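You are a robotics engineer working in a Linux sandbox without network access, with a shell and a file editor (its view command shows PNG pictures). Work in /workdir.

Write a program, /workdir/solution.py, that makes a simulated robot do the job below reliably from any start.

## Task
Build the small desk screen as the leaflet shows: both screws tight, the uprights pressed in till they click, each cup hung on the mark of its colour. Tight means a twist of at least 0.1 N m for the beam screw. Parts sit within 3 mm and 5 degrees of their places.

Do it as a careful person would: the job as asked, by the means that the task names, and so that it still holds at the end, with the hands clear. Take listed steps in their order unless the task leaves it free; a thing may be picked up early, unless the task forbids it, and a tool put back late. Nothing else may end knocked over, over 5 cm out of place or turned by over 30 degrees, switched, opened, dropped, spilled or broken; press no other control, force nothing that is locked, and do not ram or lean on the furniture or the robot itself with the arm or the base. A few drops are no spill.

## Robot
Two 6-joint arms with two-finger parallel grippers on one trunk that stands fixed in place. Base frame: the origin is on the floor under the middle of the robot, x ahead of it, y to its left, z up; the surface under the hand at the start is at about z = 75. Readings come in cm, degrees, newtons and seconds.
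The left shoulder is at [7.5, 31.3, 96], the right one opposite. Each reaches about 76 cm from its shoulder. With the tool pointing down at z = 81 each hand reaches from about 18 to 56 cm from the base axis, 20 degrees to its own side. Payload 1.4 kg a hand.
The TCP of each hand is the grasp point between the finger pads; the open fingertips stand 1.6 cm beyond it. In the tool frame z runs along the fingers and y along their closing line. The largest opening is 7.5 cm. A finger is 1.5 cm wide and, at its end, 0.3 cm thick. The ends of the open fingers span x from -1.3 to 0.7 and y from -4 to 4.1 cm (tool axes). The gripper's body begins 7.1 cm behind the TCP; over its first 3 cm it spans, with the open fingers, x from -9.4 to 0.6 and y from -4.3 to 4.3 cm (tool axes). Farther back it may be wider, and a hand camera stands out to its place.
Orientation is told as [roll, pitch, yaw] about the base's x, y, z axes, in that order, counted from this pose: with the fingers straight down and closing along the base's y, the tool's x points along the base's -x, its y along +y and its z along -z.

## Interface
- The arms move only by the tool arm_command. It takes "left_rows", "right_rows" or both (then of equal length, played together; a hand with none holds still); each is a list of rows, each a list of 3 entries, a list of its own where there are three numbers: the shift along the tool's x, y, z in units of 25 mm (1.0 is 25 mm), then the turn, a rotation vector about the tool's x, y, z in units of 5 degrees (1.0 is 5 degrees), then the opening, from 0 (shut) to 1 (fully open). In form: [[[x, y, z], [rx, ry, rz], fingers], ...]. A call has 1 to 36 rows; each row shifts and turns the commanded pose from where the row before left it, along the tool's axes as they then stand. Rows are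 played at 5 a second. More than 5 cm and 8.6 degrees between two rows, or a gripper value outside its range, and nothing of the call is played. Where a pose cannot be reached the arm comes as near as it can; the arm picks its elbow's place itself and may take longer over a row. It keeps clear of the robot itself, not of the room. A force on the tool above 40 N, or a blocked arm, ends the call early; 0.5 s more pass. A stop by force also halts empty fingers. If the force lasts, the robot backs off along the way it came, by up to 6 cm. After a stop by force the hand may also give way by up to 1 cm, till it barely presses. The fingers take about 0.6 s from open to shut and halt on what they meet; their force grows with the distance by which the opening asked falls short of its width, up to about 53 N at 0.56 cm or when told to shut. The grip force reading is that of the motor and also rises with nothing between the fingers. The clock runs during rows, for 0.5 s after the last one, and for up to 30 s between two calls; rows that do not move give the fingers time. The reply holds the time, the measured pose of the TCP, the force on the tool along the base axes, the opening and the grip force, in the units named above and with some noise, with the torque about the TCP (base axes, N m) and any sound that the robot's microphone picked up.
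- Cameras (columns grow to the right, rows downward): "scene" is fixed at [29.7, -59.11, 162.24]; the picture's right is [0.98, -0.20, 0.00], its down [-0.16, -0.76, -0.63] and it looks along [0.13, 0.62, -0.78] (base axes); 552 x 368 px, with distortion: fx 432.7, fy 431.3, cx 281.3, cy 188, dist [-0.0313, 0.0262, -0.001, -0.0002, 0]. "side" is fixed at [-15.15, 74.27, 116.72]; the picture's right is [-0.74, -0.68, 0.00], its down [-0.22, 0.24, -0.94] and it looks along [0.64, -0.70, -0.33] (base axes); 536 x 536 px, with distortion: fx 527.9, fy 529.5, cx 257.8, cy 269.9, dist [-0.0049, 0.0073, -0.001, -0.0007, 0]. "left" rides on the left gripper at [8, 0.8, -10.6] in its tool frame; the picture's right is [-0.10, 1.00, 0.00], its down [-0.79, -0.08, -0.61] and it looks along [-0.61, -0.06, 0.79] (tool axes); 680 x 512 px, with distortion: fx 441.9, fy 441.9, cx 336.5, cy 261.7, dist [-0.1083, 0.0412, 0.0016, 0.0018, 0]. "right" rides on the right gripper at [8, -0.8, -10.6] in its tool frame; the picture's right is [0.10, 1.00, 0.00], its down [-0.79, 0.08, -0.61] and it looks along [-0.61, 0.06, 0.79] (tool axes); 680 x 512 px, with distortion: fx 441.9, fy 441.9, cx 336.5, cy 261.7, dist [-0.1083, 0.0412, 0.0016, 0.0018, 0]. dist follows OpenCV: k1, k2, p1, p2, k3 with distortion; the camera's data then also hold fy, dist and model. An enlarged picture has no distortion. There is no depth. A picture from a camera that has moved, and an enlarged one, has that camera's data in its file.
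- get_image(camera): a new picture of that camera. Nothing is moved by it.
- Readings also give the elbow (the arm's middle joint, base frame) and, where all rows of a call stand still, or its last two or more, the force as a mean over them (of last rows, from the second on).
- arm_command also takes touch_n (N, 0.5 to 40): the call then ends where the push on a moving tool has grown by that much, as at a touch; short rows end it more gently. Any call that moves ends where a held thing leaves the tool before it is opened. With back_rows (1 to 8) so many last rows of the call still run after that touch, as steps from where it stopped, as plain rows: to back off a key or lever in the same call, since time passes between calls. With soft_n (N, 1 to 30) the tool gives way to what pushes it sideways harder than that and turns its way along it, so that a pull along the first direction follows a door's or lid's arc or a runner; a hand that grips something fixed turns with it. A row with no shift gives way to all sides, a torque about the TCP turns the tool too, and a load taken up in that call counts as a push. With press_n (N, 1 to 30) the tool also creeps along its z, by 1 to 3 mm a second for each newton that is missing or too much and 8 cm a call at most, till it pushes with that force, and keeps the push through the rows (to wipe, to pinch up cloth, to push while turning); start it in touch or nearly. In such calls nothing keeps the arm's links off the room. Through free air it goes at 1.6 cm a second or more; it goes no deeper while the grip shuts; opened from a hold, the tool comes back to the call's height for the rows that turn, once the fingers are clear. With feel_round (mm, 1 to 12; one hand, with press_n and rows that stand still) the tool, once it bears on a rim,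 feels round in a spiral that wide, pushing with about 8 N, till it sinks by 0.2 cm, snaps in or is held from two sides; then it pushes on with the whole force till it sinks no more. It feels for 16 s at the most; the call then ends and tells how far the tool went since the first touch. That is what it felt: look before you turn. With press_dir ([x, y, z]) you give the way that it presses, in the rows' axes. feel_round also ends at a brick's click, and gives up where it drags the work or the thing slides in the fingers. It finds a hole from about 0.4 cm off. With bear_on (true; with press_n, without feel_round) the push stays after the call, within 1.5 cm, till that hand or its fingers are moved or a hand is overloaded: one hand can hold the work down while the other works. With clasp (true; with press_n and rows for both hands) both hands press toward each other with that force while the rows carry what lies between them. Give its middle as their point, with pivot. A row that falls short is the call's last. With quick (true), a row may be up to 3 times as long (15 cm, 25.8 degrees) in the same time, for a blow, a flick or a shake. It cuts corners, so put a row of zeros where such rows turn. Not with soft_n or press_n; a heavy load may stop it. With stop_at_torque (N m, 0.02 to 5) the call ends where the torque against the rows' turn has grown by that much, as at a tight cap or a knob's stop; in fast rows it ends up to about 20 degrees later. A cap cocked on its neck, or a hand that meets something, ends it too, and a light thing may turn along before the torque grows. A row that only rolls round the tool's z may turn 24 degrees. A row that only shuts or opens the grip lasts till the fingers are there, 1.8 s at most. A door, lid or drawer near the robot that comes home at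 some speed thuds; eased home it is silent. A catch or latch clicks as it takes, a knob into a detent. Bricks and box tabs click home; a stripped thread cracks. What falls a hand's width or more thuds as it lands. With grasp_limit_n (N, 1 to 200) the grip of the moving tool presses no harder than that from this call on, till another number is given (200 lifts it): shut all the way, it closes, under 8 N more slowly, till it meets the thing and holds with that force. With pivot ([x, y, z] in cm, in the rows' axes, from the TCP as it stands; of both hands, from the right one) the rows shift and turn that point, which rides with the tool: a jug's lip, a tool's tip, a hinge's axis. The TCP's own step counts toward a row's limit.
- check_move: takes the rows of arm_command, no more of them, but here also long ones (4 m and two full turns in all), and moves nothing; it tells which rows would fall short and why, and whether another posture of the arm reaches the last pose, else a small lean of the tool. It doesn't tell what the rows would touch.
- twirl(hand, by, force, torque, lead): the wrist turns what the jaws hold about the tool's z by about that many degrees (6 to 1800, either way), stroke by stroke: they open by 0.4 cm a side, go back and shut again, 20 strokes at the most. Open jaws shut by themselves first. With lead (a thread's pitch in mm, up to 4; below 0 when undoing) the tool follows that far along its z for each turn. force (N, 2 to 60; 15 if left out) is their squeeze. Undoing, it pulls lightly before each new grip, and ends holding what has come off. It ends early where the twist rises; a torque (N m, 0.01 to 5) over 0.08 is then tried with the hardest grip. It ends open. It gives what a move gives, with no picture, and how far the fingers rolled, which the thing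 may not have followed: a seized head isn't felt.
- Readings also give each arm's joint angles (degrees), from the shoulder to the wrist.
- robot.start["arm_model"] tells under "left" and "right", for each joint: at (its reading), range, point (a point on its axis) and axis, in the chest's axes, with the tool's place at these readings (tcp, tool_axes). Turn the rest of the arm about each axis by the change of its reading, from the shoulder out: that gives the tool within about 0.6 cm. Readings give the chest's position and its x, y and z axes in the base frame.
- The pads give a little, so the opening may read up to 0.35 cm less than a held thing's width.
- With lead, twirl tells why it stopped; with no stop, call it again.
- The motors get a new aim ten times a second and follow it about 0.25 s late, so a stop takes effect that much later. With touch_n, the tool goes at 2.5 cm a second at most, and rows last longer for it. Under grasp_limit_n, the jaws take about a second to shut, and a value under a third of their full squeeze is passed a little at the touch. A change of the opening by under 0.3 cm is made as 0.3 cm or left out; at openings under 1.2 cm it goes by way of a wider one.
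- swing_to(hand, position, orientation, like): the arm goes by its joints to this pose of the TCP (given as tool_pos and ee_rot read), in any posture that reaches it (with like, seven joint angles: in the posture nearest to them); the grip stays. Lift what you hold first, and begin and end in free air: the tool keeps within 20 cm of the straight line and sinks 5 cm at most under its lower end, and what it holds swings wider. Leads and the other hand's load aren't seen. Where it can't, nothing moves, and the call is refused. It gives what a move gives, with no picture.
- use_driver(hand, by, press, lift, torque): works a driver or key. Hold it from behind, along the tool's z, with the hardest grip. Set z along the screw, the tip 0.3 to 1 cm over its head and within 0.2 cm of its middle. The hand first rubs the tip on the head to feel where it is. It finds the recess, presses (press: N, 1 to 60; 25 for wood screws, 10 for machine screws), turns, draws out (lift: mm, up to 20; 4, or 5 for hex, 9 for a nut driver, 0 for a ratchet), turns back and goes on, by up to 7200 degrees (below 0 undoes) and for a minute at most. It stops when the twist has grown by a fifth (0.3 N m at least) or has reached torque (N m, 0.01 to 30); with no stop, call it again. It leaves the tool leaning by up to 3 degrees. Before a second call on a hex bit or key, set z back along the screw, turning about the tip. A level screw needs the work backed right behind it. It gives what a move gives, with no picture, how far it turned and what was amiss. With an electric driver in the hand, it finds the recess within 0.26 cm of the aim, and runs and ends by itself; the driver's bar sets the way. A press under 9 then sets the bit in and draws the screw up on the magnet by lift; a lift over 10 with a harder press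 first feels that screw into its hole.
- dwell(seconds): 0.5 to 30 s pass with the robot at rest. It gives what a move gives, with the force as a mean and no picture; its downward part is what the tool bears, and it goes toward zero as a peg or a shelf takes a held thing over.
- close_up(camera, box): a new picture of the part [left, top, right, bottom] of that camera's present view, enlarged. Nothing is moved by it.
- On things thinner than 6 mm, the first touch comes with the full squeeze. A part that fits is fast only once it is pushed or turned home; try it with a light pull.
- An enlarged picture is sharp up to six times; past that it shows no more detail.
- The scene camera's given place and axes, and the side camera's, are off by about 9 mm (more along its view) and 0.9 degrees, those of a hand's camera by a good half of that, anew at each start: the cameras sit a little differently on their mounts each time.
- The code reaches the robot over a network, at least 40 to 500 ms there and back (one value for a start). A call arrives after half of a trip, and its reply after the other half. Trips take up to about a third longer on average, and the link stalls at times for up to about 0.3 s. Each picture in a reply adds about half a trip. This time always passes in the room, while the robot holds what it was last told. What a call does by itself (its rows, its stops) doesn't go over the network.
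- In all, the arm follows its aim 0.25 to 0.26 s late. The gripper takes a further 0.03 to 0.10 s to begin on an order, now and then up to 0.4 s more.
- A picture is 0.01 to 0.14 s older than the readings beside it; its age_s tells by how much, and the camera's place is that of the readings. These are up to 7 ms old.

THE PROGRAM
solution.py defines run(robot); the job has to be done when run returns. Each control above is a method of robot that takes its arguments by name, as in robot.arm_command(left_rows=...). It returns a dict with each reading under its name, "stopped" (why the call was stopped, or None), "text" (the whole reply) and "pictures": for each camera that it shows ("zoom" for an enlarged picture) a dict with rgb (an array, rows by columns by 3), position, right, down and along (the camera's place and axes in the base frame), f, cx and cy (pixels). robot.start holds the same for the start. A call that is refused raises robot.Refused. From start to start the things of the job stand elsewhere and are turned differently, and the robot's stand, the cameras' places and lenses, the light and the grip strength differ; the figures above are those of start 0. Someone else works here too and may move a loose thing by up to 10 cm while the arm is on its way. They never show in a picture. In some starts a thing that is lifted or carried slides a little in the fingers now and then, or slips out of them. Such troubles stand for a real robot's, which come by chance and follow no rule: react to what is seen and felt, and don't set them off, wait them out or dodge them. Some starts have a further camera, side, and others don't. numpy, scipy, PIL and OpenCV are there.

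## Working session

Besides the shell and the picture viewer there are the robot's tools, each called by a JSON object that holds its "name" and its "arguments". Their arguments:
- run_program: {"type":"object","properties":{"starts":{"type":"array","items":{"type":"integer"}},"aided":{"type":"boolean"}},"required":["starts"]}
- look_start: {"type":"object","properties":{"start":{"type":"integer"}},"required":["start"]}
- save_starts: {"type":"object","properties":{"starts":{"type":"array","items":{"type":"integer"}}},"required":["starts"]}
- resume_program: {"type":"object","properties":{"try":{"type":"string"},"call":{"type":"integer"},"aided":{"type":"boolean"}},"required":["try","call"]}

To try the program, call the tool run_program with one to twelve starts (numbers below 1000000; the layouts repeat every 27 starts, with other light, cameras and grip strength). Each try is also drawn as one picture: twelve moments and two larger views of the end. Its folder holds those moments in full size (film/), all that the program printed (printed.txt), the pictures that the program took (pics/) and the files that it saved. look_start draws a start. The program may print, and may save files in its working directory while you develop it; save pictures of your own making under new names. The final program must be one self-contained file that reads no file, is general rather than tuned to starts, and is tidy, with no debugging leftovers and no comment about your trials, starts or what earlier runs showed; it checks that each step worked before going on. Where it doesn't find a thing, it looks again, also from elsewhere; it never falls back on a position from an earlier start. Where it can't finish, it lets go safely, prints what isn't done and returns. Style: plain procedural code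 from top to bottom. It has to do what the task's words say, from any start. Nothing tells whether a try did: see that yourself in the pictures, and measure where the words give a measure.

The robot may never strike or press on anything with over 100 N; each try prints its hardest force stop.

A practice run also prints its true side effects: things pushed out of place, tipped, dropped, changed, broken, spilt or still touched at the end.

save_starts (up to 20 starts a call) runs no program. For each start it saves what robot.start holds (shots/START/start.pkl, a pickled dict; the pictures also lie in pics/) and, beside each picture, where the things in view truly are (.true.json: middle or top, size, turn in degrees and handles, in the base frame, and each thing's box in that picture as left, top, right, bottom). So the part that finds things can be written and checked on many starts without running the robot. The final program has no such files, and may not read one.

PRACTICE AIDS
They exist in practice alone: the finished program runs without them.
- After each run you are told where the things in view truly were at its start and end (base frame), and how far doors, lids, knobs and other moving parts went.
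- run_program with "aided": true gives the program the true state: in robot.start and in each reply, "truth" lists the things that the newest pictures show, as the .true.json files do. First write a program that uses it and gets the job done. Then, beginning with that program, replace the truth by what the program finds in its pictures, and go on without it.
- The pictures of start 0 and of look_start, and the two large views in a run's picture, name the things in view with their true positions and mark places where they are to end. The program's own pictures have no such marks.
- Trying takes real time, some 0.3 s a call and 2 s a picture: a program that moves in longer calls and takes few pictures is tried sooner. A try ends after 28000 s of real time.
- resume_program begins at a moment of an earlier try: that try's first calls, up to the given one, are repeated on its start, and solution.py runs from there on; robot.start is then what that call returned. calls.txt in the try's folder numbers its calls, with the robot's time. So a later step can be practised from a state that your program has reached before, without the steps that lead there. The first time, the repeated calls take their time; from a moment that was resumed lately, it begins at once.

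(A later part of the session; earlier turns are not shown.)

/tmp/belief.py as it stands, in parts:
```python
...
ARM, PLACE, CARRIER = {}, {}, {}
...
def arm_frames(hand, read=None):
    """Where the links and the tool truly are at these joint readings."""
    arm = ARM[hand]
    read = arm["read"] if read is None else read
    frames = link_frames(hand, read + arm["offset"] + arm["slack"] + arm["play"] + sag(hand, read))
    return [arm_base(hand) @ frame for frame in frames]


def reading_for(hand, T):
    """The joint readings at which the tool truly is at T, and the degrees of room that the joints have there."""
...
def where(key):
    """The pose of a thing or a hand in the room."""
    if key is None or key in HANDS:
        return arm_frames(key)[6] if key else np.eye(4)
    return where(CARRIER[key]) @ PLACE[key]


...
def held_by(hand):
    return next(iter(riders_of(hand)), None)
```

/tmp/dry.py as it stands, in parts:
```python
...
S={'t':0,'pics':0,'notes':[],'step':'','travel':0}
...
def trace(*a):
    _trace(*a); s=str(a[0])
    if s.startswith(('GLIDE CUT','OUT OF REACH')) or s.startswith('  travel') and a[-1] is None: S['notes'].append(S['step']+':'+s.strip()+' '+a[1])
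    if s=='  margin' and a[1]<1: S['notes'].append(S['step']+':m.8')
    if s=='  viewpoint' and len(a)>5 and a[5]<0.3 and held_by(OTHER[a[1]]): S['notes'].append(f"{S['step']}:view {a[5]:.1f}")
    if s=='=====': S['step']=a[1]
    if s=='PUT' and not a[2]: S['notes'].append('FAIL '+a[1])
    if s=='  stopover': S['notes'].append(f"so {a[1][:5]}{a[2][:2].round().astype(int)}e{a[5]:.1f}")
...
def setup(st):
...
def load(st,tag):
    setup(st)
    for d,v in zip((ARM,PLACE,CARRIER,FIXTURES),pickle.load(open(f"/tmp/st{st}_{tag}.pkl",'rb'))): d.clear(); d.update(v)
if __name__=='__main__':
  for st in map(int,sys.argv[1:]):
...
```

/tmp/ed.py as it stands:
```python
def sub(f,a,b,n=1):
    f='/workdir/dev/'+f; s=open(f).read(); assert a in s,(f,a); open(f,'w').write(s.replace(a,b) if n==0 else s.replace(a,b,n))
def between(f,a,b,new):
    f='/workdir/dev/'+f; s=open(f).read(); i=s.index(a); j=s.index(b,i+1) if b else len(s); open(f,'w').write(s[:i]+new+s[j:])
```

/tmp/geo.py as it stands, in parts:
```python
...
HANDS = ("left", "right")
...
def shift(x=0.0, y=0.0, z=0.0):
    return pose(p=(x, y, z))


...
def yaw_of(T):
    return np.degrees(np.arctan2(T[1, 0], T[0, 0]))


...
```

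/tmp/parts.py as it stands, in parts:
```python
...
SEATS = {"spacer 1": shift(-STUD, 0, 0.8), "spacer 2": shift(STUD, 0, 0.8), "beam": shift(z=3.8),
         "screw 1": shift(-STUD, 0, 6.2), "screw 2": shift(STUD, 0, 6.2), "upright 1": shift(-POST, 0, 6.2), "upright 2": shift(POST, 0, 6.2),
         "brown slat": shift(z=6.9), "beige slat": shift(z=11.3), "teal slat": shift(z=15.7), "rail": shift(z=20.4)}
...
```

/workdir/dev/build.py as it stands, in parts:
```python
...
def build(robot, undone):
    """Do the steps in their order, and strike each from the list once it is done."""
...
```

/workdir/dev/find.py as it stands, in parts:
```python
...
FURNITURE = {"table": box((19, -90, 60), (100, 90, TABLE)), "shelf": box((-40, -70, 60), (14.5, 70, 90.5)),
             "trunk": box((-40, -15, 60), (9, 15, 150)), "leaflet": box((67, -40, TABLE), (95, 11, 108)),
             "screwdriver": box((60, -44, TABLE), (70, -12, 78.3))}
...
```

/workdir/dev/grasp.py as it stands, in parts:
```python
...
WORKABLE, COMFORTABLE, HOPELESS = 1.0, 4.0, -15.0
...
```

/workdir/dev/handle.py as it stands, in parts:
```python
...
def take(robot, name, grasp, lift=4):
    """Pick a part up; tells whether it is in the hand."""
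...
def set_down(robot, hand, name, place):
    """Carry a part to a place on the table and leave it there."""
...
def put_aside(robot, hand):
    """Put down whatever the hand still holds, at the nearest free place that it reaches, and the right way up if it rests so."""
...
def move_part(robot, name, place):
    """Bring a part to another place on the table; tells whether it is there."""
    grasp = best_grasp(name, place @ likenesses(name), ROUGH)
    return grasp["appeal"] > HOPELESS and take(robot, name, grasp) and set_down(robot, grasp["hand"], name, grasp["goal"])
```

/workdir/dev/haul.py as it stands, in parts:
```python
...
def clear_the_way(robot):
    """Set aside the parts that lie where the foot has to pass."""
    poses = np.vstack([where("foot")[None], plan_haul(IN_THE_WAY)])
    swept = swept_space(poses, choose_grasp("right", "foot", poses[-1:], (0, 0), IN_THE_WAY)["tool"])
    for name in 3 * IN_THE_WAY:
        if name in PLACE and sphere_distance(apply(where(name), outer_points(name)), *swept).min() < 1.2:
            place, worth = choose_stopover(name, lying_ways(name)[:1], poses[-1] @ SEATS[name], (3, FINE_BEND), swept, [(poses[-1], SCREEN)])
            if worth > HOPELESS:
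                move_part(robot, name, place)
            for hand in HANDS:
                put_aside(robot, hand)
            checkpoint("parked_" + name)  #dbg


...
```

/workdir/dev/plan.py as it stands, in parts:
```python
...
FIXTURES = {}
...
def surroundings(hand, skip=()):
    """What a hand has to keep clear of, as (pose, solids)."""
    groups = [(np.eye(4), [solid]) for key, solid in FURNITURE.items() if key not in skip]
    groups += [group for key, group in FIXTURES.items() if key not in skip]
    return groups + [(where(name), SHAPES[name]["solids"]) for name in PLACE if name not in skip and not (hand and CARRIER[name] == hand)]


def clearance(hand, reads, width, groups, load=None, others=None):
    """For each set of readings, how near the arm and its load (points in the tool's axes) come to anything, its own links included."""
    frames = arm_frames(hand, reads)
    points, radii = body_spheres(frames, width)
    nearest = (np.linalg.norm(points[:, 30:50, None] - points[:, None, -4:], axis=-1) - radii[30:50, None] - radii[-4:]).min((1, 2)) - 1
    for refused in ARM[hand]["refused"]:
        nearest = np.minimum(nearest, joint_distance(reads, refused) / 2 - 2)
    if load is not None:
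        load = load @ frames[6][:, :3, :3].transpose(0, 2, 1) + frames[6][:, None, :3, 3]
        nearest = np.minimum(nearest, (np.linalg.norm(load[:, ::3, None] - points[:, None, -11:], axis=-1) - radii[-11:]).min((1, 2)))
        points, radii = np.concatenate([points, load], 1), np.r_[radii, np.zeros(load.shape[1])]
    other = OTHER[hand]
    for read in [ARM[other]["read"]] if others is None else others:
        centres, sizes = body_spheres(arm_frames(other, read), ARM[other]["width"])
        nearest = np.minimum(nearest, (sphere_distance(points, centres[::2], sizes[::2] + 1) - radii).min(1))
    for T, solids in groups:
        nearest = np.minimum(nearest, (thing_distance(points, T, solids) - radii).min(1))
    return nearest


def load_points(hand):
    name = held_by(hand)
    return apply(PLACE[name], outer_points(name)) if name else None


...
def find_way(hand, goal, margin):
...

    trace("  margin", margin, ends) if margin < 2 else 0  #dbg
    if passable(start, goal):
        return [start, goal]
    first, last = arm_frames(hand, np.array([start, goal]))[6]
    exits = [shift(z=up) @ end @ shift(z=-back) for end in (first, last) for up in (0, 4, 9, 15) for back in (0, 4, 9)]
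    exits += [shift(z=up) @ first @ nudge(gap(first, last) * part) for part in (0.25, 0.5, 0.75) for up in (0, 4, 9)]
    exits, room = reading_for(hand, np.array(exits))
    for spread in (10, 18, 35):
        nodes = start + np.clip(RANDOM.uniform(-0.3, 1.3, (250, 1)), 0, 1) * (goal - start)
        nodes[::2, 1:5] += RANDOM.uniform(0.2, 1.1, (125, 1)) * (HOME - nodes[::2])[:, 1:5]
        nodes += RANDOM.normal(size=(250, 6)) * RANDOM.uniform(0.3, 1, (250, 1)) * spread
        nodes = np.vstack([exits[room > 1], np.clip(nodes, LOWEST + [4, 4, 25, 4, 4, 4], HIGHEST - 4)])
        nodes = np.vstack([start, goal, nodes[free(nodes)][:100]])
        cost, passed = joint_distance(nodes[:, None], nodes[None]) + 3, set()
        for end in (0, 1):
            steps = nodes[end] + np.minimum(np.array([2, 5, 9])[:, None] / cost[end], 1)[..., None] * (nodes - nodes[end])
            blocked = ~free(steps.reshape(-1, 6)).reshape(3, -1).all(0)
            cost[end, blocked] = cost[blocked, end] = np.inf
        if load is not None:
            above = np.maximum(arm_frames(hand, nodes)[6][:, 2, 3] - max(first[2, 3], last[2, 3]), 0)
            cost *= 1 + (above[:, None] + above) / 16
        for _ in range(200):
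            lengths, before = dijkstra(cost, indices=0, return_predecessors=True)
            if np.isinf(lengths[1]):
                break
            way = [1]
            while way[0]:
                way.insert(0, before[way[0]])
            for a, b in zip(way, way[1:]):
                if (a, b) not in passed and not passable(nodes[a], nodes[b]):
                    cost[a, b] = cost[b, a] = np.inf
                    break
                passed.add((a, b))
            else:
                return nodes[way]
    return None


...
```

```bash
cat /tmp/d1.txt /tmp/d2.txt; cat /tmp/bash_jobs.1000/488255380b13/stdout | tail -20; ps aux | grep dry.py | head; ls -la /tmp/dry*.txt | tail -22
```

```text
7 ok [] t2159 pics437 cpu451 site [37.8  1.2] -132 | so rail[ 38 -37]e6.3 so beam[45 54]e2.7 haul:m.8 haul:travel left so pen[ 28 -44]e4.5 so beam[44 55]e6.7 haul:m.8 haul:travel left so beam[26 44]e7.3 so space[52 54]e3.8 so space[56 18]e3.8 so brown[30 22]e5.2 so beige[ 38 -10]e6.3 beige slat:m.8 beige slat:travel left FAIL beige slat beige slat:OUT OF REACH left FAIL beige slat so beige[49  2]e6.3 beige slat:m.8 beige slat:travel left FAIL beige slat beige slat:OUT OF REACH left FAIL beige slat so beige[49  1]e6.3 beige slat:m.8 so teal [30 25]e5.7 pen:m.8
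15 UNDONE ['brown slat'] t1219 pics204 cpu241 site [39.4  3.3] -142 | so rail[ 42 -46]e6.3 so beam[ 37 -30]e6.7 so pen[ 43 -23]e5.9 so space[56 46]e3.8 so uprig[50 44]e-52.5 so brown[49 -3]e4.7 brown slat:m.8 brown slat:travel left FAIL brown slat brown slat:OUT OF REACH left FAIL brown slat so brown[44 -7]e4.7 brown slat:m.8 brown slat:travel left FAIL brown slat brown slat:OUT OF REACH left FAIL brown slat so brown[46 -7]e4.7 brown slat:m.8 brown slat:travel left FAIL brown slat brown slat:OUT OF REACH left FAIL brown slat
3 ok [] t2219 pics447 cpu554 site [38.5  0.8] -146 | so rail[ 41 -40]e6.3 so beam[45 52]e6.3 haul:m.8 haul:travel left so pen[ 31 -22]e4.5 so beam[43 51]e6.3 haul:m.8 haul:travel left so beam[46 53]e6.3 site blocked so uprig[62 52]e-52.2 [up1 l1] so brown[49 -2]e5.2 brown slat:m.8 brown slat:travel left FAIL brown slat brown slat:OUT OF REACH left FAIL brown slat so brown[41 -7]e5.2 brown slat:m.8 brown slat:travel left FAIL brown slat brown slat:OUT OF REACH left FAIL brown slat so brown[41 -8]e5.2 so beige[47 -4]e6.3 beige slat:m.8 beige slat:travel left FAIL beige slat beige slat:OUT OF REACH left FAIL beige slat so beige[36 11]e6.3 so teal [41 -8]e6.3 teal slat:m.8 teal slat:travel left FAIL teal slat teal slat:OUT OF REACH left FAIL teal slat so teal [38 13]e6.3
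11 ok [] t2010 pics422 cpu216 site [37.4  2. ] -137 | so rail[ 39 -40]e6.3 so beam[ 38 -32]e5.3 so pen[ 40 -24]e6.0 so brown[ 36 -12]e5.2 so beige[47 -1]e6.3 beige slat:m.8 beige slat:travel left so teal [46 -4]e6.3 teal slat:m.8 teal slat:travel left FAIL teal slat teal slat:OUT OF REACH left FAIL teal slat so teal [ 39 -10]e6.3 teal slat:m.8 teal slat:travel left pen:m.8 pen:travel left
19 ok [] t2106 pics432 cpu392 site [39.4  3.2] -140 | so rail[ 41 -38]e6.3 so beam[ 41 -31]e-37.1 so pen[ 35 -46]e4.5 so beam[46 52]e6.7 haul:m.8 haul:travel left so beam[46 52]e6.7 site blocked so space[51 52]e3.8 so uprig[39 51]e-57.2 [up1 l-0] so brown[ 39 -11]e4.7 brown slat:m.8 so beige[ 39 -10]e4.7 beige slat:m.8 beige slat:travel left FAIL beige slat beige slat:OUT OF REACH left FAIL beige slat so beige[43 -8]e4.7 beige slat:m.8 beige slat:travel left so teal [46 -4]e6.0 teal slat:m.8 teal slat:travel left FAIL teal slat teal slat:OUT OF REACH left FAIL teal slat so teal [49 -2]e6.0
13 ok [] t2024 pics422 cpu178 site [40.   3.4] -133 | so rail[ 42 -43]e6.3 so beam[ 39 -35]e6.7 so pen[ 40 -24]e6.0 so space[50 57]e3.8 so brown[40 -8]e4.7 brown slat:m.8 so beige[37 13]e4.7 so teal [48  1]e6.0 teal slat:m.8 teal slat:travel left FAIL teal slat teal slat:OUT OF REACH left FAIL teal slat so teal [37 14]e6.0
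5 ok [] t2091 pics432 cpu440 site [37.4  1. ] -140 | so rail[ 39 -43]e6.3 so beam[43 53]e6.7 haul:m.8 haul:travel left so pen[57 47]e6.0 so beam[42 57]e7.0 haul:m.8 haul:travel left so beam[42 56]e6.7 site blocked so uprig[ 35 -27]e-55.2 so brown[49 -1]e5.2 brown slat:m.8 brown slat:travel left FAIL brown slat brown slat:OUT OF REACH left FAIL brown slat so brown[47 -6]e5.2 brown slat:m.8 so beige[51  2]e6.3 beige slat:m.8 so teal [ 35 -12]e6.3 teal slat:m.8 teal slat:travel left
9 ok [] t2220 pics447 cpu309 site [40.   1.2] -137 | so rail[ 44 -48]e6.3 so beam[43 53]e2.7 haul:m.8 haul:travel left so pen[43 15]e6.0 so clip[ 30 -26]e6.5 so beam[46 54]e2.7 haul:m.8 haul:travel left so beam[ 38 -33]e7.7 so uprig[42 46]e-60.7 so brown[40 23]e-0.8 FAIL brown slat so brown[37 20]e0.9 [brt r-1] so beige[ 49 -10]e4.7 so teal [45 -7]e1.3 [tet l2] teal slat:m.8 teal slat:travel left FAIL teal slat teal slat:OUT OF REACH left FAIL teal slat so teal [49 -1]e6.0 so clip[ 34 -27]e6.0
19 ok [] t2106 pics432 cpu392 site [39.4  3.2] -140 | so rail[ 41 -38]e6.3 so beam[ 41 -31]e-37.1 so pen[ 35 -46]e4.5 so beam[46 52]e6.7 haul:m.8 haul:travel left so beam[46 52]e6.7 site blocked so space[51 52]e3.8 so uprig[39 51]e-57.2 [up1 l-0] so brown[ 39 -11]e4.7 brown slat:m.8 so beige[ 39 -10]e4.7 beige slat:m.8 beige slat:travel left FAIL beige slat beige slat:OUT OF REACH left FAIL beige slat so beige[43 -8]e4.7 beige slat:m.8 beige slat:travel left so teal [46 -4]e6.0 teal slat:m.8 teal slat:travel left FAIL teal slat teal slat:OUT OF REACH left FAIL teal slat so teal [49 -2]e6.0
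13 ok [] t2024 pics422 cpu178 site [40.   3.4] -133 | so rail[ 42 -43]e6.3 so beam[ 39 -35]e6.7 so pen[ 40 -24]e6.0 so space[50 57]e3.8 so brown[40 -8]e4.7 brown slat:m.8 so beige[37 13]e4.7 so teal [48  1]e6.0 teal slat:m.8 teal slat:travel left FAIL teal slat teal slat:OUT OF REACH left FAIL teal slat so teal [37 14]e6.0
5 ok [] t2091 pics432 cpu440 site [37.4  1. ] -140 | so rail[ 39 -43]e6.3 so beam[43 53]e6.7 haul:m.8 haul:travel left so pen[57 47]e6.0 so beam[42 57]e7.0 haul:m.8 haul:travel left so beam[42 56]e6.7 site blocked so uprig[ 35 -27]e-55.2 so brown[49 -1]e5.2 brown slat:m.8 brown slat:travel left FAIL brown slat brown slat:OUT OF REACH left FAIL brown slat so brown[47 -6]e5.2 brown slat:m.8 so beige[51  2]e6.3 beige slat:m.8 so teal [ 35 -12]e6.3 teal slat:m.8 teal slat:travel left
9 ok [] t2220 pics447 cpu309 site [40.   1.2] -137 | so rail[ 44 -48]e6.3 so beam[43 53]e2.7 haul:m.8 haul:travel left so pen[43 15]e6.0 so clip[ 30 -26]e6.5 so beam[46 54]e2.7 haul:m.8 haul:travel left so beam[ 38 -33]e7.7 so uprig[42 46]e-60.7 so brown[40 23]e-0.8 FAIL brown slat so brown[37 20]e0.9 [brt r-1] so beige[ 49 -10]e4.7 so teal [45 -7]e1.3 [tet l2] teal slat:m.8 teal slat:travel left FAIL teal slat teal slat:OUT OF REACH left FAIL teal slat so teal [49 -1]e6.0 so clip[ 34 -27]e6.0
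-- 7
raill:r6/75,67 beamm:l8/84,82 penn:r4/84,77 spac1:l4/88,84 spac2:l4/99,96 scre1:l8/79,73 scre2:l8/70,65 upri1:l6/79,74 upri2:l6/79,74 browt:r5/97,63 beigt:r6/91,63 tealt:r6/98,81 clipp:r6/71,62 notee:r6/89,81
-- 15
raill:r8/86,84 beamm:r7/66,62 penn:r8/100,96 spac1:l6/92,87 spac2:l4/92,88 scre1:l8/74,68 scre2:l8/84,79 upri1:l3/64,55 upri2:l6/84,78 browt:l6/44,40
-- 3
raill:r6/74,66 beamm:r8/68,64 penn:r4/79,71 spac1:l6/71,65 spac2:l4/90,85 scre1:l8/70,64 scre2:l8/81,76 upri1:l1/70,62 upri2:l6/81,75 browt:r5/97,64 beigt:r6/90,62 tealt:r6/82,62 clipp:r6/80,72 notee:r6/86,78
-- 11
raill:r6/74,66 beamm:r4/85,82 penn:l6/106,99 spac1:l6/100,95 spac2:l4/99,94 scre1:l8/80,74 scre2:l8/79,74 upri1:l4/79,72 upri2:l6/84,78 browt:r5/96,64 beigt:r6/90,62 tealt:r6/82,62 clipp:r6/85,77 notee:r6/89,80
-- 19
raill:r6/75,67 penn:r4/71,63 beamm:r7/67,63 spac1:l6/93,88 spac2:l4/93,89 scre1:l8/74,69 scre2:l8/82,77 upri1:l-0/64,56 upri2:l6/83,78 browt:r5/97,66 beigt:r5/91,66 tealt:r6/83,63 clipp:r6/76,68 notee:r6/81,72
-- 13
raill:r6/73,64 beamm:r7/63,59 penn:l6/104,96 spac1:l6/76,70 spac2:l4/95,92 scre1:l8/75,70 scre2:l8/75,69 upri1:l4/74,67 upri2:l6/80,74 browt:r5/95,63 beigt:r5/89,63 tealt:r6/81,61 clipp:r6/77,68 notee:r6/81,73
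-- 5
raill:r6/77,68 beamm:r8/70,67 penn:l7/76,67 spac1:l5/82,77 spac2:l4/96,92 scre1:l8/76,71 scre2:l8/78,73 upri1:l3/78,72 upri2:l6/82,76 browt:r5/99,67 beigt:r6/92,65 tealt:r6/84,65 clipp:r6/70,60 notee:r6/88,79
-- 9
raill:r6/69,60 beamm:r7/71,67 penn:l7/69,59 clipp:l6/108,100 spac1:l8/73,68 spac2:l6/77,71 scre1:l8/68,62 scre2:l8/70,65 upri1:l3/70,63 upri2:l6/75,69 browt:r-1/93,61 beigt:r5/86,56 tealt:r6/86,67 notee:r6/86,77
agent    11817  0.0  0.0   4320  2696 ?        S    16:14   0:00 grep dry.py
-rw-r--r-- 1 agent agent 46766 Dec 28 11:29 /tmp/dry1.txt
-rw-r--r-- 1 agent agent 47818 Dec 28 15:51 /tmp/dry11.txt
-rw-r--r-- 1 agent agent 47800 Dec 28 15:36 /tmp/dry13.txt
-rw-r--r-- 1 agent agent 45388 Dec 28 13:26 /tmp/dry14.txt
-rw-r--r-- 1 agent agent 25441 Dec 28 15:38 /tmp/dry15.txt
-rw-r--r-- 1 agent agent 45145 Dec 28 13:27 /tmp/dry16.txt
-rw-r--r-- 1 agent agent 50899 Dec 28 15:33 /tmp/dry19.txt
-rw-r--r-- 1 agent agent 46024 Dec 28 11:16 /tmp/dry2.txt
-rw-r--r-- 1 agent agent 54748 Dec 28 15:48 /tmp/dry3.txt
-rw-r--r-- 1 agent agent 46835 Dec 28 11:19 /tmp/dry4.txt
-rw-r--r-- 1 agent agent 50151 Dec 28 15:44 /tmp/dry5.txt
-rw-r--r-- 1 agent agent 45136 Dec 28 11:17 /tmp/dry6.txt
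-rw-r--r-- 1 agent agent 51769 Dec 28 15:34 /tmp/dry7.txt
-rw-r--r-- 1 agent agent 45847 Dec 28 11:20 /tmp/dry8.txt
-rw-r--r-- 1 agent agent 52640 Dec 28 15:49 /tmp/dry9.txt
```

```bash
cd /workdir/dev; grep -a -n "===== brown" -A45 /tmp/dry15.txt | grep -av "look\|there\|is there" | cut -c1-210 | head -40; echo; grep -a -n "stopover beam" -A22 /tmp/dry7.txt | grep -av "look\|there" | cut -c1-210 | head -24; grep -a "stopover\|^  grasp.*slat" /workdir/runs/037_start15/trace.txt | cut -c1-170 | head -20
```

```text
323:===== brown slat
324-  grasp left brown slat appeal -2.08 7.58 3.30 at [-6.00 0.00 3.20] lean 25.00 1.20 elbow (89.33 59.34)
325-  grasp right brown slat appeal -103.12 -14.47 -31.73 at [6.00 0.00 3.13] lean 40.00 1.20 elbow (124.70 97.38)
326-  stopover brown slat [48.87 -3.01 75.00] 32.90 appeal 4.67 7.23 4.67 cost 2.77 1189
327-  grasp left brown slat appeal 7.23 8.00 7.90 at [0.00 0.00 3.15] lean 10.00 1.20 elbow (41.18 35.17)
328-  grasp right brown slat appeal -68.61 -14.47 8.00 at [6.00 0.00 3.13] lean 40.00 1.20 elbow (120.38 118.37)
329-  travel left [19.10 16.67 119.48 46.97 -9.37 72.67] corners 2
332-  gripped brown slat 1.10 1.20 [0.00 0.00 0.00 -0.00 0.00 -0.00]
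334-  in hand brown slat [-0.00 0.00 -0.00 0.00 0.00 -0.00] 1.10
335-  margin 1.50 [2.39 2.29]
336-  margin 0.80 [2.39 2.29]
337-  travel left [-45.12 68.86 37.13 71.48 9.27 -102.14] corners None
338-  margin 1.50 [2.39 2.29]
339-  margin 0.80 [2.39 2.29]
340-  travel left [-45.12 68.86 37.13 71.48 9.27 -102.14] corners None
341-  margin 1.50 [2.39 2.29]
342-  margin 0.80 [2.39 2.29]
343-  travel left [-45.12 68.86 37.13 71.48 9.27 -102.14] corners None
344-PUT brown slat False ()
345-OUT OF REACH left [-29.47 56.58 13.59 113.65 -9.83 67.33] -25.65
346-OUT OF REACH left [-29.47 56.58 13.59 113.65 -9.83 67.33] -25.65
347-OUT OF REACH left [-29.47 56.58 13.59 113.65 -9.83 67.33] -25.65
348-PUT brown slat False ()
349-  travel left [31.07 4.75 145.27 35.24 -8.29 59.91] corners 4
352-  grasp left brown slat appeal -2.13 5.25 3.27 at [6.00 0.00 3.20] lean 25.00 1.20 elbow (89.32 59.34)
353-  grasp right brown slat appeal -103.12 -30.74 -31.73 at [6.00 0.00 3.13] lean 40.00 1.20 elbow (124.70 97.38)
354-  stopover brown slat [43.52 -7.39 75.00] 32.40 appeal 4.67 6.67 4.67 cost 1.61 1187
355-  grasp left brown slat appeal 6.67 8.00 8.00 at [0.00 0.00 3.20] lean 20.00 1.20 elbow (44.49 40.33)
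356-  grasp right brown slat appeal -98.15 -29.41 8.00 at [6.00 0.00 3.16] lean 35.00 1.20 elbow (133.07 130.48)
357-  travel left [39.63 8.65 136.83 47.39 -15.15 50.08] corners 2
360-  gripped brown slat 1.10 1.20 [0.00 0.00 0.00 -0.00 0.00 -0.00]
362-  in hand brown slat [-0.00 0.00 -0.00 0.00 0.00 0.00] 1.10
363-  margin 1.50 [3.78 2.08]
364-  margin 0.80 [3.78 2.08]
365-  travel left [-55.62 68.00 41.70 69.02 19.44 -92.12] corners None
366-  margin 1.50 [3.78 2.08]
367-  margin 0.80 [3.78 2.08]
368-  travel left [-55.62 68.00 41.70 69.02 19.44 -92.12] corners None

15:  stopover beam [45.47 54.43 75.00] 162.27 appeal 2.67 2.67 7.97 cost 2.25 256
16-  grasp left beam appeal 2.67 8.00 8.00 at [-2.00 0.00 2.11] lean 35.00 4.00 elbow (100.78 98.58)
17-  grasp right beam appeal -5311.44 -16.03 -2636.22 at [2.00 0.00 2.14] lean 30.00 4.00 elbow (13.51 13.51)
18-  travel right [-35.00 0.00 105.00 65.00 0.00 0.00] corners 2
19-  travel left [-41.47 49.93 71.22 32.49 -25.32 -40.52] corners 3
22-  gripped beam 3.90 4.00 [0.00 -0.00 0.00 0.00 0.00 -0.00]
24-  in hand beam [0.00 0.00 0.00 0.00 -0.00 0.00] 3.90
25-  margin 1.50 [1.54 2.82]
26-  margin 0.80 [1.54 2.82]
27-  travel left [40.07 37.25 99.26 22.83 -28.57 -52.70] corners None
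28-  margin 1.50 [1.54 2.82]
29-  margin 0.80 [1.54 2.82]
30-  travel left [40.07 37.25 99.26 22.83 -28.57 -52.70] corners None
31-  margin 1.50 [1.54 2.82]
32-  margin 0.80 [1.54 2.82]
33-  travel left [40.07 37.25 99.26 22.83 -28.57 -52.70] corners None
34-  travel left [-44.61 47.62 81.13 24.57 -25.02 -39.75] corners 2
37-  stopover pen [27.59 -43.72 75.00] 88.78 appeal 4.50 7.00 4.50 cost 1.27 2500
--
50:  stopover beam [43.65 54.59 75.00] -6.60 appeal 6.67 6.67 7.97 cost 2.20 208
51-  grasp left beam appeal 6.67 8.00 8.00 at [0.00 0.00 2.15] lean 20.00 4.00 elbow (91.18 88.48)
52-  grasp right beam appeal -4823.10 8.00 -2392.05 at [2.00 0.00 2.14] lean 30.00 4.00 elbow (13.48 13.48)
53-  travel right [-35.00 0.00 105.00 65.00 0.00 0.00] corners 2
54-  travel left [-49.61 61.42 48.77 53.75 -13.67 -38.83] corners 2
  stopover rail [39.33 -40.91 75.00] 154.09 appeal 6.67 8.00 6.67 cost 1.30 151
  stopover beam [39.36 -31.81 75.00] -33.56 appeal 5.00 5.00 8.00 cost 3.64 75
  stopover pen [39.48 -21.03 75.00] -115.84 appeal 5.00 7.56 5.00 cost 0.94 2500
  stopover spacer 1 [51.33 47.41 75.00] -99.45 appeal 3.83 3.83 8.00 cost 0.93 2500
  grasp left brown slat appeal -45.73 -2.86 -3.37 at [6.00 0.00 3.19] lean 30.00 1.20
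  grasp right brown slat appeal -103.98 5.70 -32.15 at [6.00 0.00 3.13] lean 40.00 1.20
  stopover brown slat [27.21 21.32 75.00] -80.50 appeal 6.67 8.00 6.67 cost 2.55 1178
  grasp left brown slat appeal 8.00 8.00 8.00 at [0.00 0.00 3.05] lean 0.00 1.20
  grasp right brown slat appeal 0.03 5.70 5.88 at [6.00 0.00 3.13] lean 40.00 1.20
  grasp left brown slat appeal -54.64 -7.82 -3.76 at [6.00 0.00 3.19] lean 30.00 1.20
  grasp right brown slat appeal 3.68 5.01 8.00 at [0.00 0.00 3.20] lean 20.00 1.20
  grasp left beige slat appeal -47.03 -2.86 -4.01 at [-6.00 0.00 3.19] lean 30.00 1.20
  grasp right beige slat appeal -262.15 -111.24 -32.28 at [-6.00 0.00 3.13] lean 40.00 1.20
  stopover beige slat [47.12 -3.93 75.00] 34.49 appeal 6.67 6.74 6.67 cost 2.66 1155
  grasp left beige slat appeal 6.74 8.00 7.74 at [0.00 0.00 3.18] lean 15.00 1.20
  grasp right beige slat appeal -262.15 -111.24 8.00 at [-6.00 0.00 3.13] lean 40.00 1.20
  grasp left beige slat appeal -46.59 -2.86 -3.80 at [6.00 0.00 3.19] lean 30.00 1.20
  grasp right beige slat appeal 6.67 8.00 8.00 at [0.00 0.00 3.20] lean 20.00 1.20
  grasp left teal slat appeal -47.73 -2.86 -4.36 at [6.00 0.00 3.19] lean 30.00 1.20
  grasp right teal slat appeal -2.13 6.26 3.60 at [6.00 0.00 3.16] lean 35.00 1.20
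```

```bash
cd /workdir/dev; cat > /tmp/f.py <<'EOF'
import ed
ed.sub('plan.py','    for spread in (10, 18, 35):','    for spread, lowness, tries in [(10, 1 / 16, 70)] * (load is not None) + [(10, 0, 200), (18, 0, 200), (35, 0, 200)]:')
ed.sub('plan.py','''        if load is not None:
            above = np.maximum(arm_frames(hand, nodes)[6][:, 2, 3] - max(first[2, 3], last[2, 3]), 0)
            cost *= 1 + (above[:, None] + above) / 16
        for _ in range(200):''','''        above = np.maximum(arm_frames(hand, nodes)[6][:, 2, 3] - max(first[2, 3], last[2, 3]), 0)
        cost *= 1 + lowness * (above[:, None] + above)
        for _ in range(tries):''')
ed.sub('plan.py','''                return nodes[way]''','''                trace("  way", spread, lowness, _, above[way].max())  #dbg
                return nodes[way]''')
ed.sub('handle.py','''    return grasp["appeal"] > HOPELESS and take(robot, name, grasp) and set_down(robot, grasp["hand"], name, grasp["goal"])''','''    moved = grasp["appeal"] > HOPELESS and take(robot, name, grasp) and set_down(robot, grasp["hand"], name, grasp["goal"])
    put_aside(robot, grasp["hand"])
    return moved''')
ed.sub('haul.py','''            for hand in HANDS:
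                put_aside(robot, hand)
''','')
EOF
PYTHONPATH=. python3 /tmp/f.py; grep -ah "^  grasp left upright 1" /workdir/runs/037_start*/trace.txt | cut -c1-120; echo; grep -ah "^  grasp left upright 1" /tmp/dry{7,15,3,11,19,13,5,9}.txt | cut -c1-140;  (OMP_NUM_THREADS=1 timeout 560 python3 dry.py 7 15 > /tmp/d1.txt 2>&1 & OMP_NUM_THREADS=1 timeout 560 python3 dry.py 19 3 > /tmp/d2.txt 2>&1; wait); cat /tmp/d1.txt /tmp/d2.txt; grep -ah "^  way" /tmp/dry{7,15,19,3}.txt | awk '{printf "%s/%s/%s/%d ",$2,$3,$4,$5}'
```

```text
  grasp left upright 1 appeal 2.46 5.66 8.00 at [0.00 0.00 8.50] lean 30.00 2.05
  grasp left upright 1 appeal 4.30 8.00 8.00 at [0.00 0.00 8.50] lean 40.00 2.05
  grasp left upright 1 appeal 4.50 8.00 8.00 at [0.00 0.00 10.00] lean 30.00 2.05
  grasp left upright 1 appeal 4.50 8.00 8.00 at [0.00 0.00 10.00] lean 30.00 2.05
  grasp left upright 1 appeal 2.17 6.34 4.57 at [0.00 0.00 7.00] lean 20.00 2.05
  grasp left upright 1 appeal 2.91 6.11 8.00 at [0.00 0.00 8.50] lean 30.00 2.05
  grasp left upright 1 appeal 3.83 7.03 8.00 at [0.00 0.00 8.50] lean 30.00 2.05
  grasp left upright 1 appeal 4.30 8.00 8.00 at [0.00 0.00 8.50] lean 40.00 2.05
  grasp left upright 1 appeal 2.21 6.11 8.00 at [0.00 0.00 7.00] lean 50.00 2.05
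  grasp left upright 1 appeal 3.45 6.79 5.85 at [0.00 0.00 7.00] lean 20.00 2.05

  grasp left upright 1 appeal 5.60 8.00 8.00 at [0.00 0.00 7.00] lean 20.00 2.05 elbow (79.42 73.64)
  grasp left upright 1 appeal 2.88 6.08 6.21 at [0.00 0.00 8.50] lean 30.00 2.05 elbow (63.54 54.64)
  grasp left upright 1 appeal 0.90 4.60 8.00 at [0.00 0.00 8.50] lean 40.00 2.05 elbow (69.71 62.19)
  grasp left upright 1 appeal 4.30 8.00 8.00 at [0.00 0.00 8.50] lean 40.00 2.05 elbow (78.56 71.71)
  grasp left upright 1 appeal -0.04 3.58 6.56 at [0.00 0.00 8.50] lean 30.00 2.05 elbow (64.45 55.68)
  grasp left upright 1 appeal 4.30 8.00 8.00 at [0.00 0.00 8.50] lean 40.00 2.05 elbow (74.40 67.24)
  grasp left upright 1 appeal 2.78 8.00 5.18 at [0.00 0.00 7.00] lean 20.00 2.05 elbow (77.72 71.86)
  grasp left upright 1 appeal 3.10 7.23 5.50 at [0.00 0.00 7.00] lean 20.00 2.05 elbow (69.89 63.47)
7 ok [] t2017 pics422 cpu108 site [37.8  1.2] -132 | so rail[ 38 -37]e6.3 so beam[47 53]e2.7 haul:m.8 so pen[ 39 -24]e6.0 so space[56 19]e3.3 spacer 1:view -0.4 so space[57 18]e3.8 so brown[30 21]e5.0 so beige[48  1]e6.3 so teal [50  1]e6.3 so pen[ 40 -24]e6.0
15 ok [] t1982 pics417 cpu104 site [39.4  3.3] -142 | so rail[ 37 -36]e6.3 so beam[43 57]e-4.1 [bem l-4] so pen[ 40 -21]e6.0 so space[51 -5]e3.8 so uprig[55 61]e-56.2 so brown[48 -3]e4.7 so beige[39 -9]e4.7 so teal [43 -6]e6.0
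19 ok [] t1973 pics417 cpu132 site [39.7  2.2] -142 | so rail[ 41 -38]e6.3 so beam[46 52]e-99.0 so pen[46 17]e6.0 so beam[44 52]e6.7 haul:m.8 haul:travel left so space[51 -6]e3.8 so uprig[ 44 -27]e-56.0 [up1 l-1] so brown[42 -8]e4.7 so beige[48 -3]e4.7 so teal [42 -8]e6.0
3 ok [] t1999 pics417 cpu97 site [37.3  1. ] -134 | so rail[ 40 -38]e6.0 so beam[44 51]e6.3 so pen[ 38 -24]e6.0 so brown[48 -1]e5.2 so beige[50  1]e6.3 so teal [51  4]e6.3
10/0/55/8 10/0/3/0 35/0/175/54 10/0.06/18/1 18/0/19/9 10/0.06/38/2 10/0/29/1 10/0/3/2 10/0/73/3 10/0/134/12 10/0/196/12 18/0/164/15 10/0/45/2 10/0/121/4 10/0.06/3/1 10/0/1/2 10/0.06/57/0 10/0/43/2 10/0.06/8/1 10/0/1/0 10/0/1/0 10/0/16/0 10/0/5/4 10/0/111/8 10/0/1/0 10/0/5/4 10/0.06/42/4 10/0.06/1/0 10/0/1/0 10/0/1/0 18/0/185/23 10/0/99/5 10/0.06/5/0 10/0/5/0 18/0/126/23 10/0/45/6 10/0.06/10/1 10/0/46/3 10/0/83/3 18/0/69/9 10/0/4/8 18/0/29/16 10/0/1/0 10/0/1/0 18/0/125/7 10/0/1/3 10/0/63/7 10/0/5/0 35/0/130/48 10/0.06/3/0 18/0/60/21 10/0/1/0 10/0/1/0 10/0/4/8 18/0/183/23 18/0/48/18 10/0/97/0 18/0/142/22 18/0/58/17 10/0/12/0 10/0/89/4 10/0.06/2/1 10/0/2/5 10/0.06/14/0 10/0/51/4 10/0/12/5 10/0.06/40/4 10/0/153/6 10/0/150/1 10/0/26/4 10/0/74/5 10/0/9/4 35/0/67/40 10/0/14/6 10/0.06/43/3 10/0/1/3 18/0/101/34 10/0/9/0 10/0/4/0 10/0.06/23/1 10/0/1/2 35/0/89/28 10/0/7/1 10/0/5/0 10/0.06/3/0 10/0/42/4 18/0/77/0 18/0/38/23 10/0/2/3 10/0/185/7 10/0/117/7 10/0/2/2 10/0/54/8 10/0/3/1 10/0.06/4/0 10/0/1/3 35/0/175/36 35/0/143/19 10/0.06/16/1 10/0/4/1 10/0/36/5 10/0/81/13 10/0/87/0 18/0/107/9 35/0/94/44 10/0/19/1 10/0/19/0 10/0.06/17/3 10/0/1/1 10/0/1/1 10/0/6/1 10/0/36/4 18/0/53/8 10/0/15/5 10/0/1/0 10/0/1/0 10/0/145/1 35/0/101/11 10/0/19/9 18/0/40/0 10/0/1/0 35/0/135/45 10/0/33/0 10/0.06/21/0 10/0/1/0 35/0/102/27 10/0/56/0 10/0.06/13/0 10/0/1/5 18/0/104/22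 10/0/118/0 10/0.06/29/0 10/0/1/1 10/0/71/4 10/0.06/4/0 10/0/8/1 18/0/15/11 10/0/99/7 10/0/1/2 10/0/111/7 10/0/7/0 35/0/144/44 10/0/2/0 10/0.06/2/0 10/0/170/1 10/0.06/39/3 10/0/1/0 35/0/154/38 10/0.06/54/5 18/0/150/19 18/0/146/24 10/0/30/0 10/0/19/0 10/0.06/2/1 10/0/1/4 10/0.06/8/0 10/0/4/5 10/0.06/3/1 10/0/1/0 10/0/1/0 10/0/121/3 10/0/154/4 10/0/185/5 10/0/1/0 10/0/1/3 35/0/70/26 10/0/151/1 10/0.06/22/0 10/0/3/2 35/0/39/25 10/0/93/13 10/0.06/4/0 10/0/1/0 35/0/161/19 10/0/49/2 10/0.06/5/0 10/0/36/2 10/0/1/0 35/0/112/23 10/0/59/15 18/0/15/11 10/0/1/0 10/0/1/0 35/0/137/10 10/0/1/1 
```

```bash
cd /workdir/dev; grep -a -n "stopover beam" -A16 /tmp/dry7.txt | grep -av "look\|there" | cut -c1-170 | head -14;  for n in 7 15 19 3; do grep -a "^  way\|^=====\|gripped" /tmp/dry$n.txt | awk '/=====/{s=$2 $3} /gripped/{g=$2} /way/{if($5>20) printf "%s(%s):%d ",s,g,$5}'; echo; done; grep -ah "DROPPED" /workdir/runs/03[4-7]*/trace.txt | cut -c1-70
```

```text
16:  stopover beam [46.62 53.46 75.00] 167.49 appeal 2.67 2.67 7.97 cost 2.22 208
17-  grasp left beam appeal 2.67 8.00 8.00 at [-2.00 0.00 2.11] lean 35.00 4.00 elbow (103.20 101.06)
18-  grasp right beam appeal -5023.03 3.90 -2492.01 at [-2.00 0.00 2.14] lean 30.00 4.00 elbow (13.51 13.51)
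19-  travel right [-35.00 0.00 105.00 65.00 0.00 0.00] corners 2
20-  way 10 0 3 0.00
21-  travel left [-41.47 49.93 71.22 32.49 -25.32 -40.52] corners 3
24-  gripped beam 3.90 4.00 [0.00 -0.00 0.00 0.00 0.00 -0.00]
26-  in hand beam [0.00 0.00 0.00 0.00 -0.00 0.00] 3.90
27-  margin 1.50 [1.54 2.82]
28-  margin 0.80 [1.54 2.82]
29-  way 35 0 175 54.43
30-  travel left [37.44 36.16 101.73 17.65 -25.61 -44.53] corners 4
(beam):54 beigeslat(beige):23 tealslat(teal):23 
(beam):48 spacer1(spacer):21 spacer2(spacer):23 beam(spacer):22 brownslat(brown):40 beigeslat(beige):34 tealslat(teal):28 pen(pen):23 
(beam):36 beam(beam):44 brownslat(brown):45 beigeslat(beige):27 tealslat(teal):22 
(beam):44 spacer2(spacer):38 beam(beam):24 brownslat(brown):26 beigeslat(beige):25 pen(pen):23 
DROPPED beam 0.00 [47.84 -11.95 91.24] ({'name': 'screen foot', 'centr
DROPPED beam 0.00 [43.06 -11.41 86.44] ({'name': 'screen foot', 'centr
DROPPED pen 0.94 [51.01 -13.52 79.00] ({'name': 'screen foot', 'centre
DROPPED beam 0.00 [42.51 -9.21 82.61] ({'name': 'screen foot', 'centre
DROPPED beam 0.00 [50.24 52.20 87.05] ({'name': 'screen foot', 'centre
DROPPED rail 0.00 [32.04 -20.19 78.88] ({'name': 'screen foot', 'centr
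DROPPED beam 0.00 [57.90 5.36 106.66] ({'name': 'screen foot', 'centre
DROPPED spacer 1 0.00 [64.78 24.10 85.64] ({'name': 'screen foot', 'ce
DROPPED rail 0.00 [42.49 -27.32 91.57] ({'name': 'screen foot', 'centr
DROPPED rail 0.00 [35.97 -20.54 84.06] ({'name': 'screen foot', 'centr
DROPPED rail 0.00 [27.81 -12.23 78.54] ({'name': 'screen foot', 'centr
DROPPED pen 0.00 [31.09 13.34 80.45] ({'name': 'screen foot', 'centre'
```

```bash
cd /workdir/dev; cat > t55.py <<'EOF'
import sys,pickle,copy
sys.argv=sys.argv[:1]+sys.argv[1:]
exec(open('dry.py').read().split("if __name__")[0])
CASES=[]
_fw=find_way
def find_way(hand,goal,margin):
    st=copy.deepcopy((ARM,PLACE,CARRIER,FIXTURES)); w=_fw(hand,goal,margin)
    if margin==2.5 and (w is None or len(w)>2): CASES.append((st,hand,goal,held_by(hand),S['step']))
    return w
for st in map(int,sys.argv[1:]):
    S.update(t=0,pics=0,notes=[],step='haul',seed=st); setup(st); CASES.clear(); build(None,list(SEATS))
    pickle.dump(CASES,open(f'/tmp/cases{st}.pkl','wb')); print(st,len(CASES),sum(c[3] is not None for c in CASES))
EOF
(OMP_NUM_THREADS=1 timeout 560 python3 t55.py 7 15 & OMP_NUM_THREADS=1 timeout 560 python3 t55.py 19 3; wait)
cat > t56.py <<'EOF'
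exec(open('dry.py').read().split("if __name__")[0])
setup(7)
def put_state(st):
    for d,v in zip((ARM,PLACE,CARRIER,FIXTURES),st): d.clear(); d.update(v)
C=[c for c in pickle.load(open('/tmp/cases7.pkl','rb')) if c[3]=='beam']
st,hand,goal,_,step=C[0]; put_state(st); start=ARM[hand]['read']
print(start,goal,ARM['right']['read'])
G=surroundings(hand); names=list(FURNITURE)+list(FIXTURES)+[n for n in PLACE if CARRIER[n]!=hand]; load=load_points(hand)
for up in (0,9):
  a=reading_for(hand,shift(z=up)@where(hand))[0]; b=reading_for(hand,shift(z=up)@arm_frames(hand,goal)[6])[0]
  for r in np.linspace(a,b,9):
    c=[clearance(hand,r[None],4,[g],load,[])[0] for g in G]; T=arm_frames(hand,r)[6]@PLACE['beam']
    print(up,r,T[:3,3],round(yaw_of(T)),'self',clearance(hand,r[None],4,[],load,[]),'other',clearance(hand,r[None],4,[],load),names[int(np.argmin(c))],round(min(c),1))
t=time.process_time(); clearance(hand,np.linspace(start,goal,1000),4,G,load); print(time.process_time()-t)
t=time.process_time(); [clearance(hand,np.linspace(start,goal,10),4,G,load) for _ in range(100)]; print(time.process_time()-t)
EOF
OMP_NUM_THREADS=1 python3 t56.py
```

```text
7 46 20
15 46 20
19 48 21
3 46 20
[-43.4  54.8  65.2  32.8 -24.5 -38.6] [ 37.4  36.2 101.7  17.7 -25.6 -44.5] [-35.   0. 105.  65.   0.   0.]
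0 [-43.4  54.8  65.2  32.8 -24.5 -38.6] [ 43.4 -13.   79. ] -88 self [20.6] other [20.6] pen 1.7
0 [-33.3  52.5  69.8  30.9 -24.6 -39.4] [49.5 -5.3 79. ] -79 self [20.7] other [20.7] clip -0.2
0 [-23.2  50.1  74.3  29.  -24.8 -40.1] [54.   3.3 79. ] -69 self [20.9] other [20.9] screwdriver 0.7
0 [-13.1  47.8  78.9  27.1 -24.9 -40.9] [56.8 12.3 78.9] -60 self [21.] other [21.] leaflet -1.0
0 [ -3.   45.5  83.5  25.2 -25.1 -41.6] [57.8 21.5 78.8] -50 self [21.1] other [21.1] leaflet -3.5
0 [  7.1  43.1  88.   23.3 -25.2 -42.3] [57.2 30.5 78.7] -41 self [21.2] other [21.2] upright 1 -2.7
0 [ 17.2  40.8  92.6  21.4 -25.3 -43.1] [55.  39.  78.5] -31 self [21.3] other [21.3] upright 2 -3.9
0 [ 27.3  38.5  97.2  19.5 -25.5 -43.8] [51.4 46.7 78.3] -22 self [21.4] other [21.4] upright 2 -0.8
0 [ 37.4  36.2 101.7  17.7 -25.6 -44.5] [46.6 53.5 78. ] -13 self [21.5] other [21.5] table 3.0
9 [-43.2  51.   51.4  50.4 -24.6 -38.8] [ 43.4 -13.   88. ] -88 self [19.6] other [19.3] shelf 3.6
9 [-33.2  48.1  56.5  48.5 -24.7 -39.5] [49.5 -5.3 88.1] -79 self [19.8] other [19.8] shelf 3.7
9 [-23.1  45.2  61.7  46.6 -24.8 -40.2] [54.   3.2 88.2] -69 self [19.9] other [19.9] shelf 3.9
9 [-13.   42.3  66.8  44.7 -24.9 -40.9] [56.8 12.3 88.2] -60 self [20.1] other [20.1] leaflet -1.1
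9 [ -3.   39.4  72.   42.8 -25.1 -41.6] [57.9 21.5 88.1] -50 self [20.2] other [20.2] leaflet -3.6
9 [  7.1  36.5  77.2  40.9 -25.2 -42.3] [57.3 30.5 87.9] -41 self [20.4] other [20.4] upright 2 0.3
9 [ 17.2  33.5  82.3  39.  -25.3 -43. ] [55.1 39.  87.7] -31 self [20.5] other [20.5] upright 2 0.3
9 [ 27.2  30.6  87.5  37.  -25.4 -43.7] [51.5 46.7 87.4] -22 self [20.6] other [20.6] upright 2 1.7
9 [ 37.3  27.7  92.6  35.1 -25.6 -44.4] [46.6 53.5 87. ] -13 self [20.8] other [20.8] shelf 4.6
0.682370095
0.7521733010000002
```

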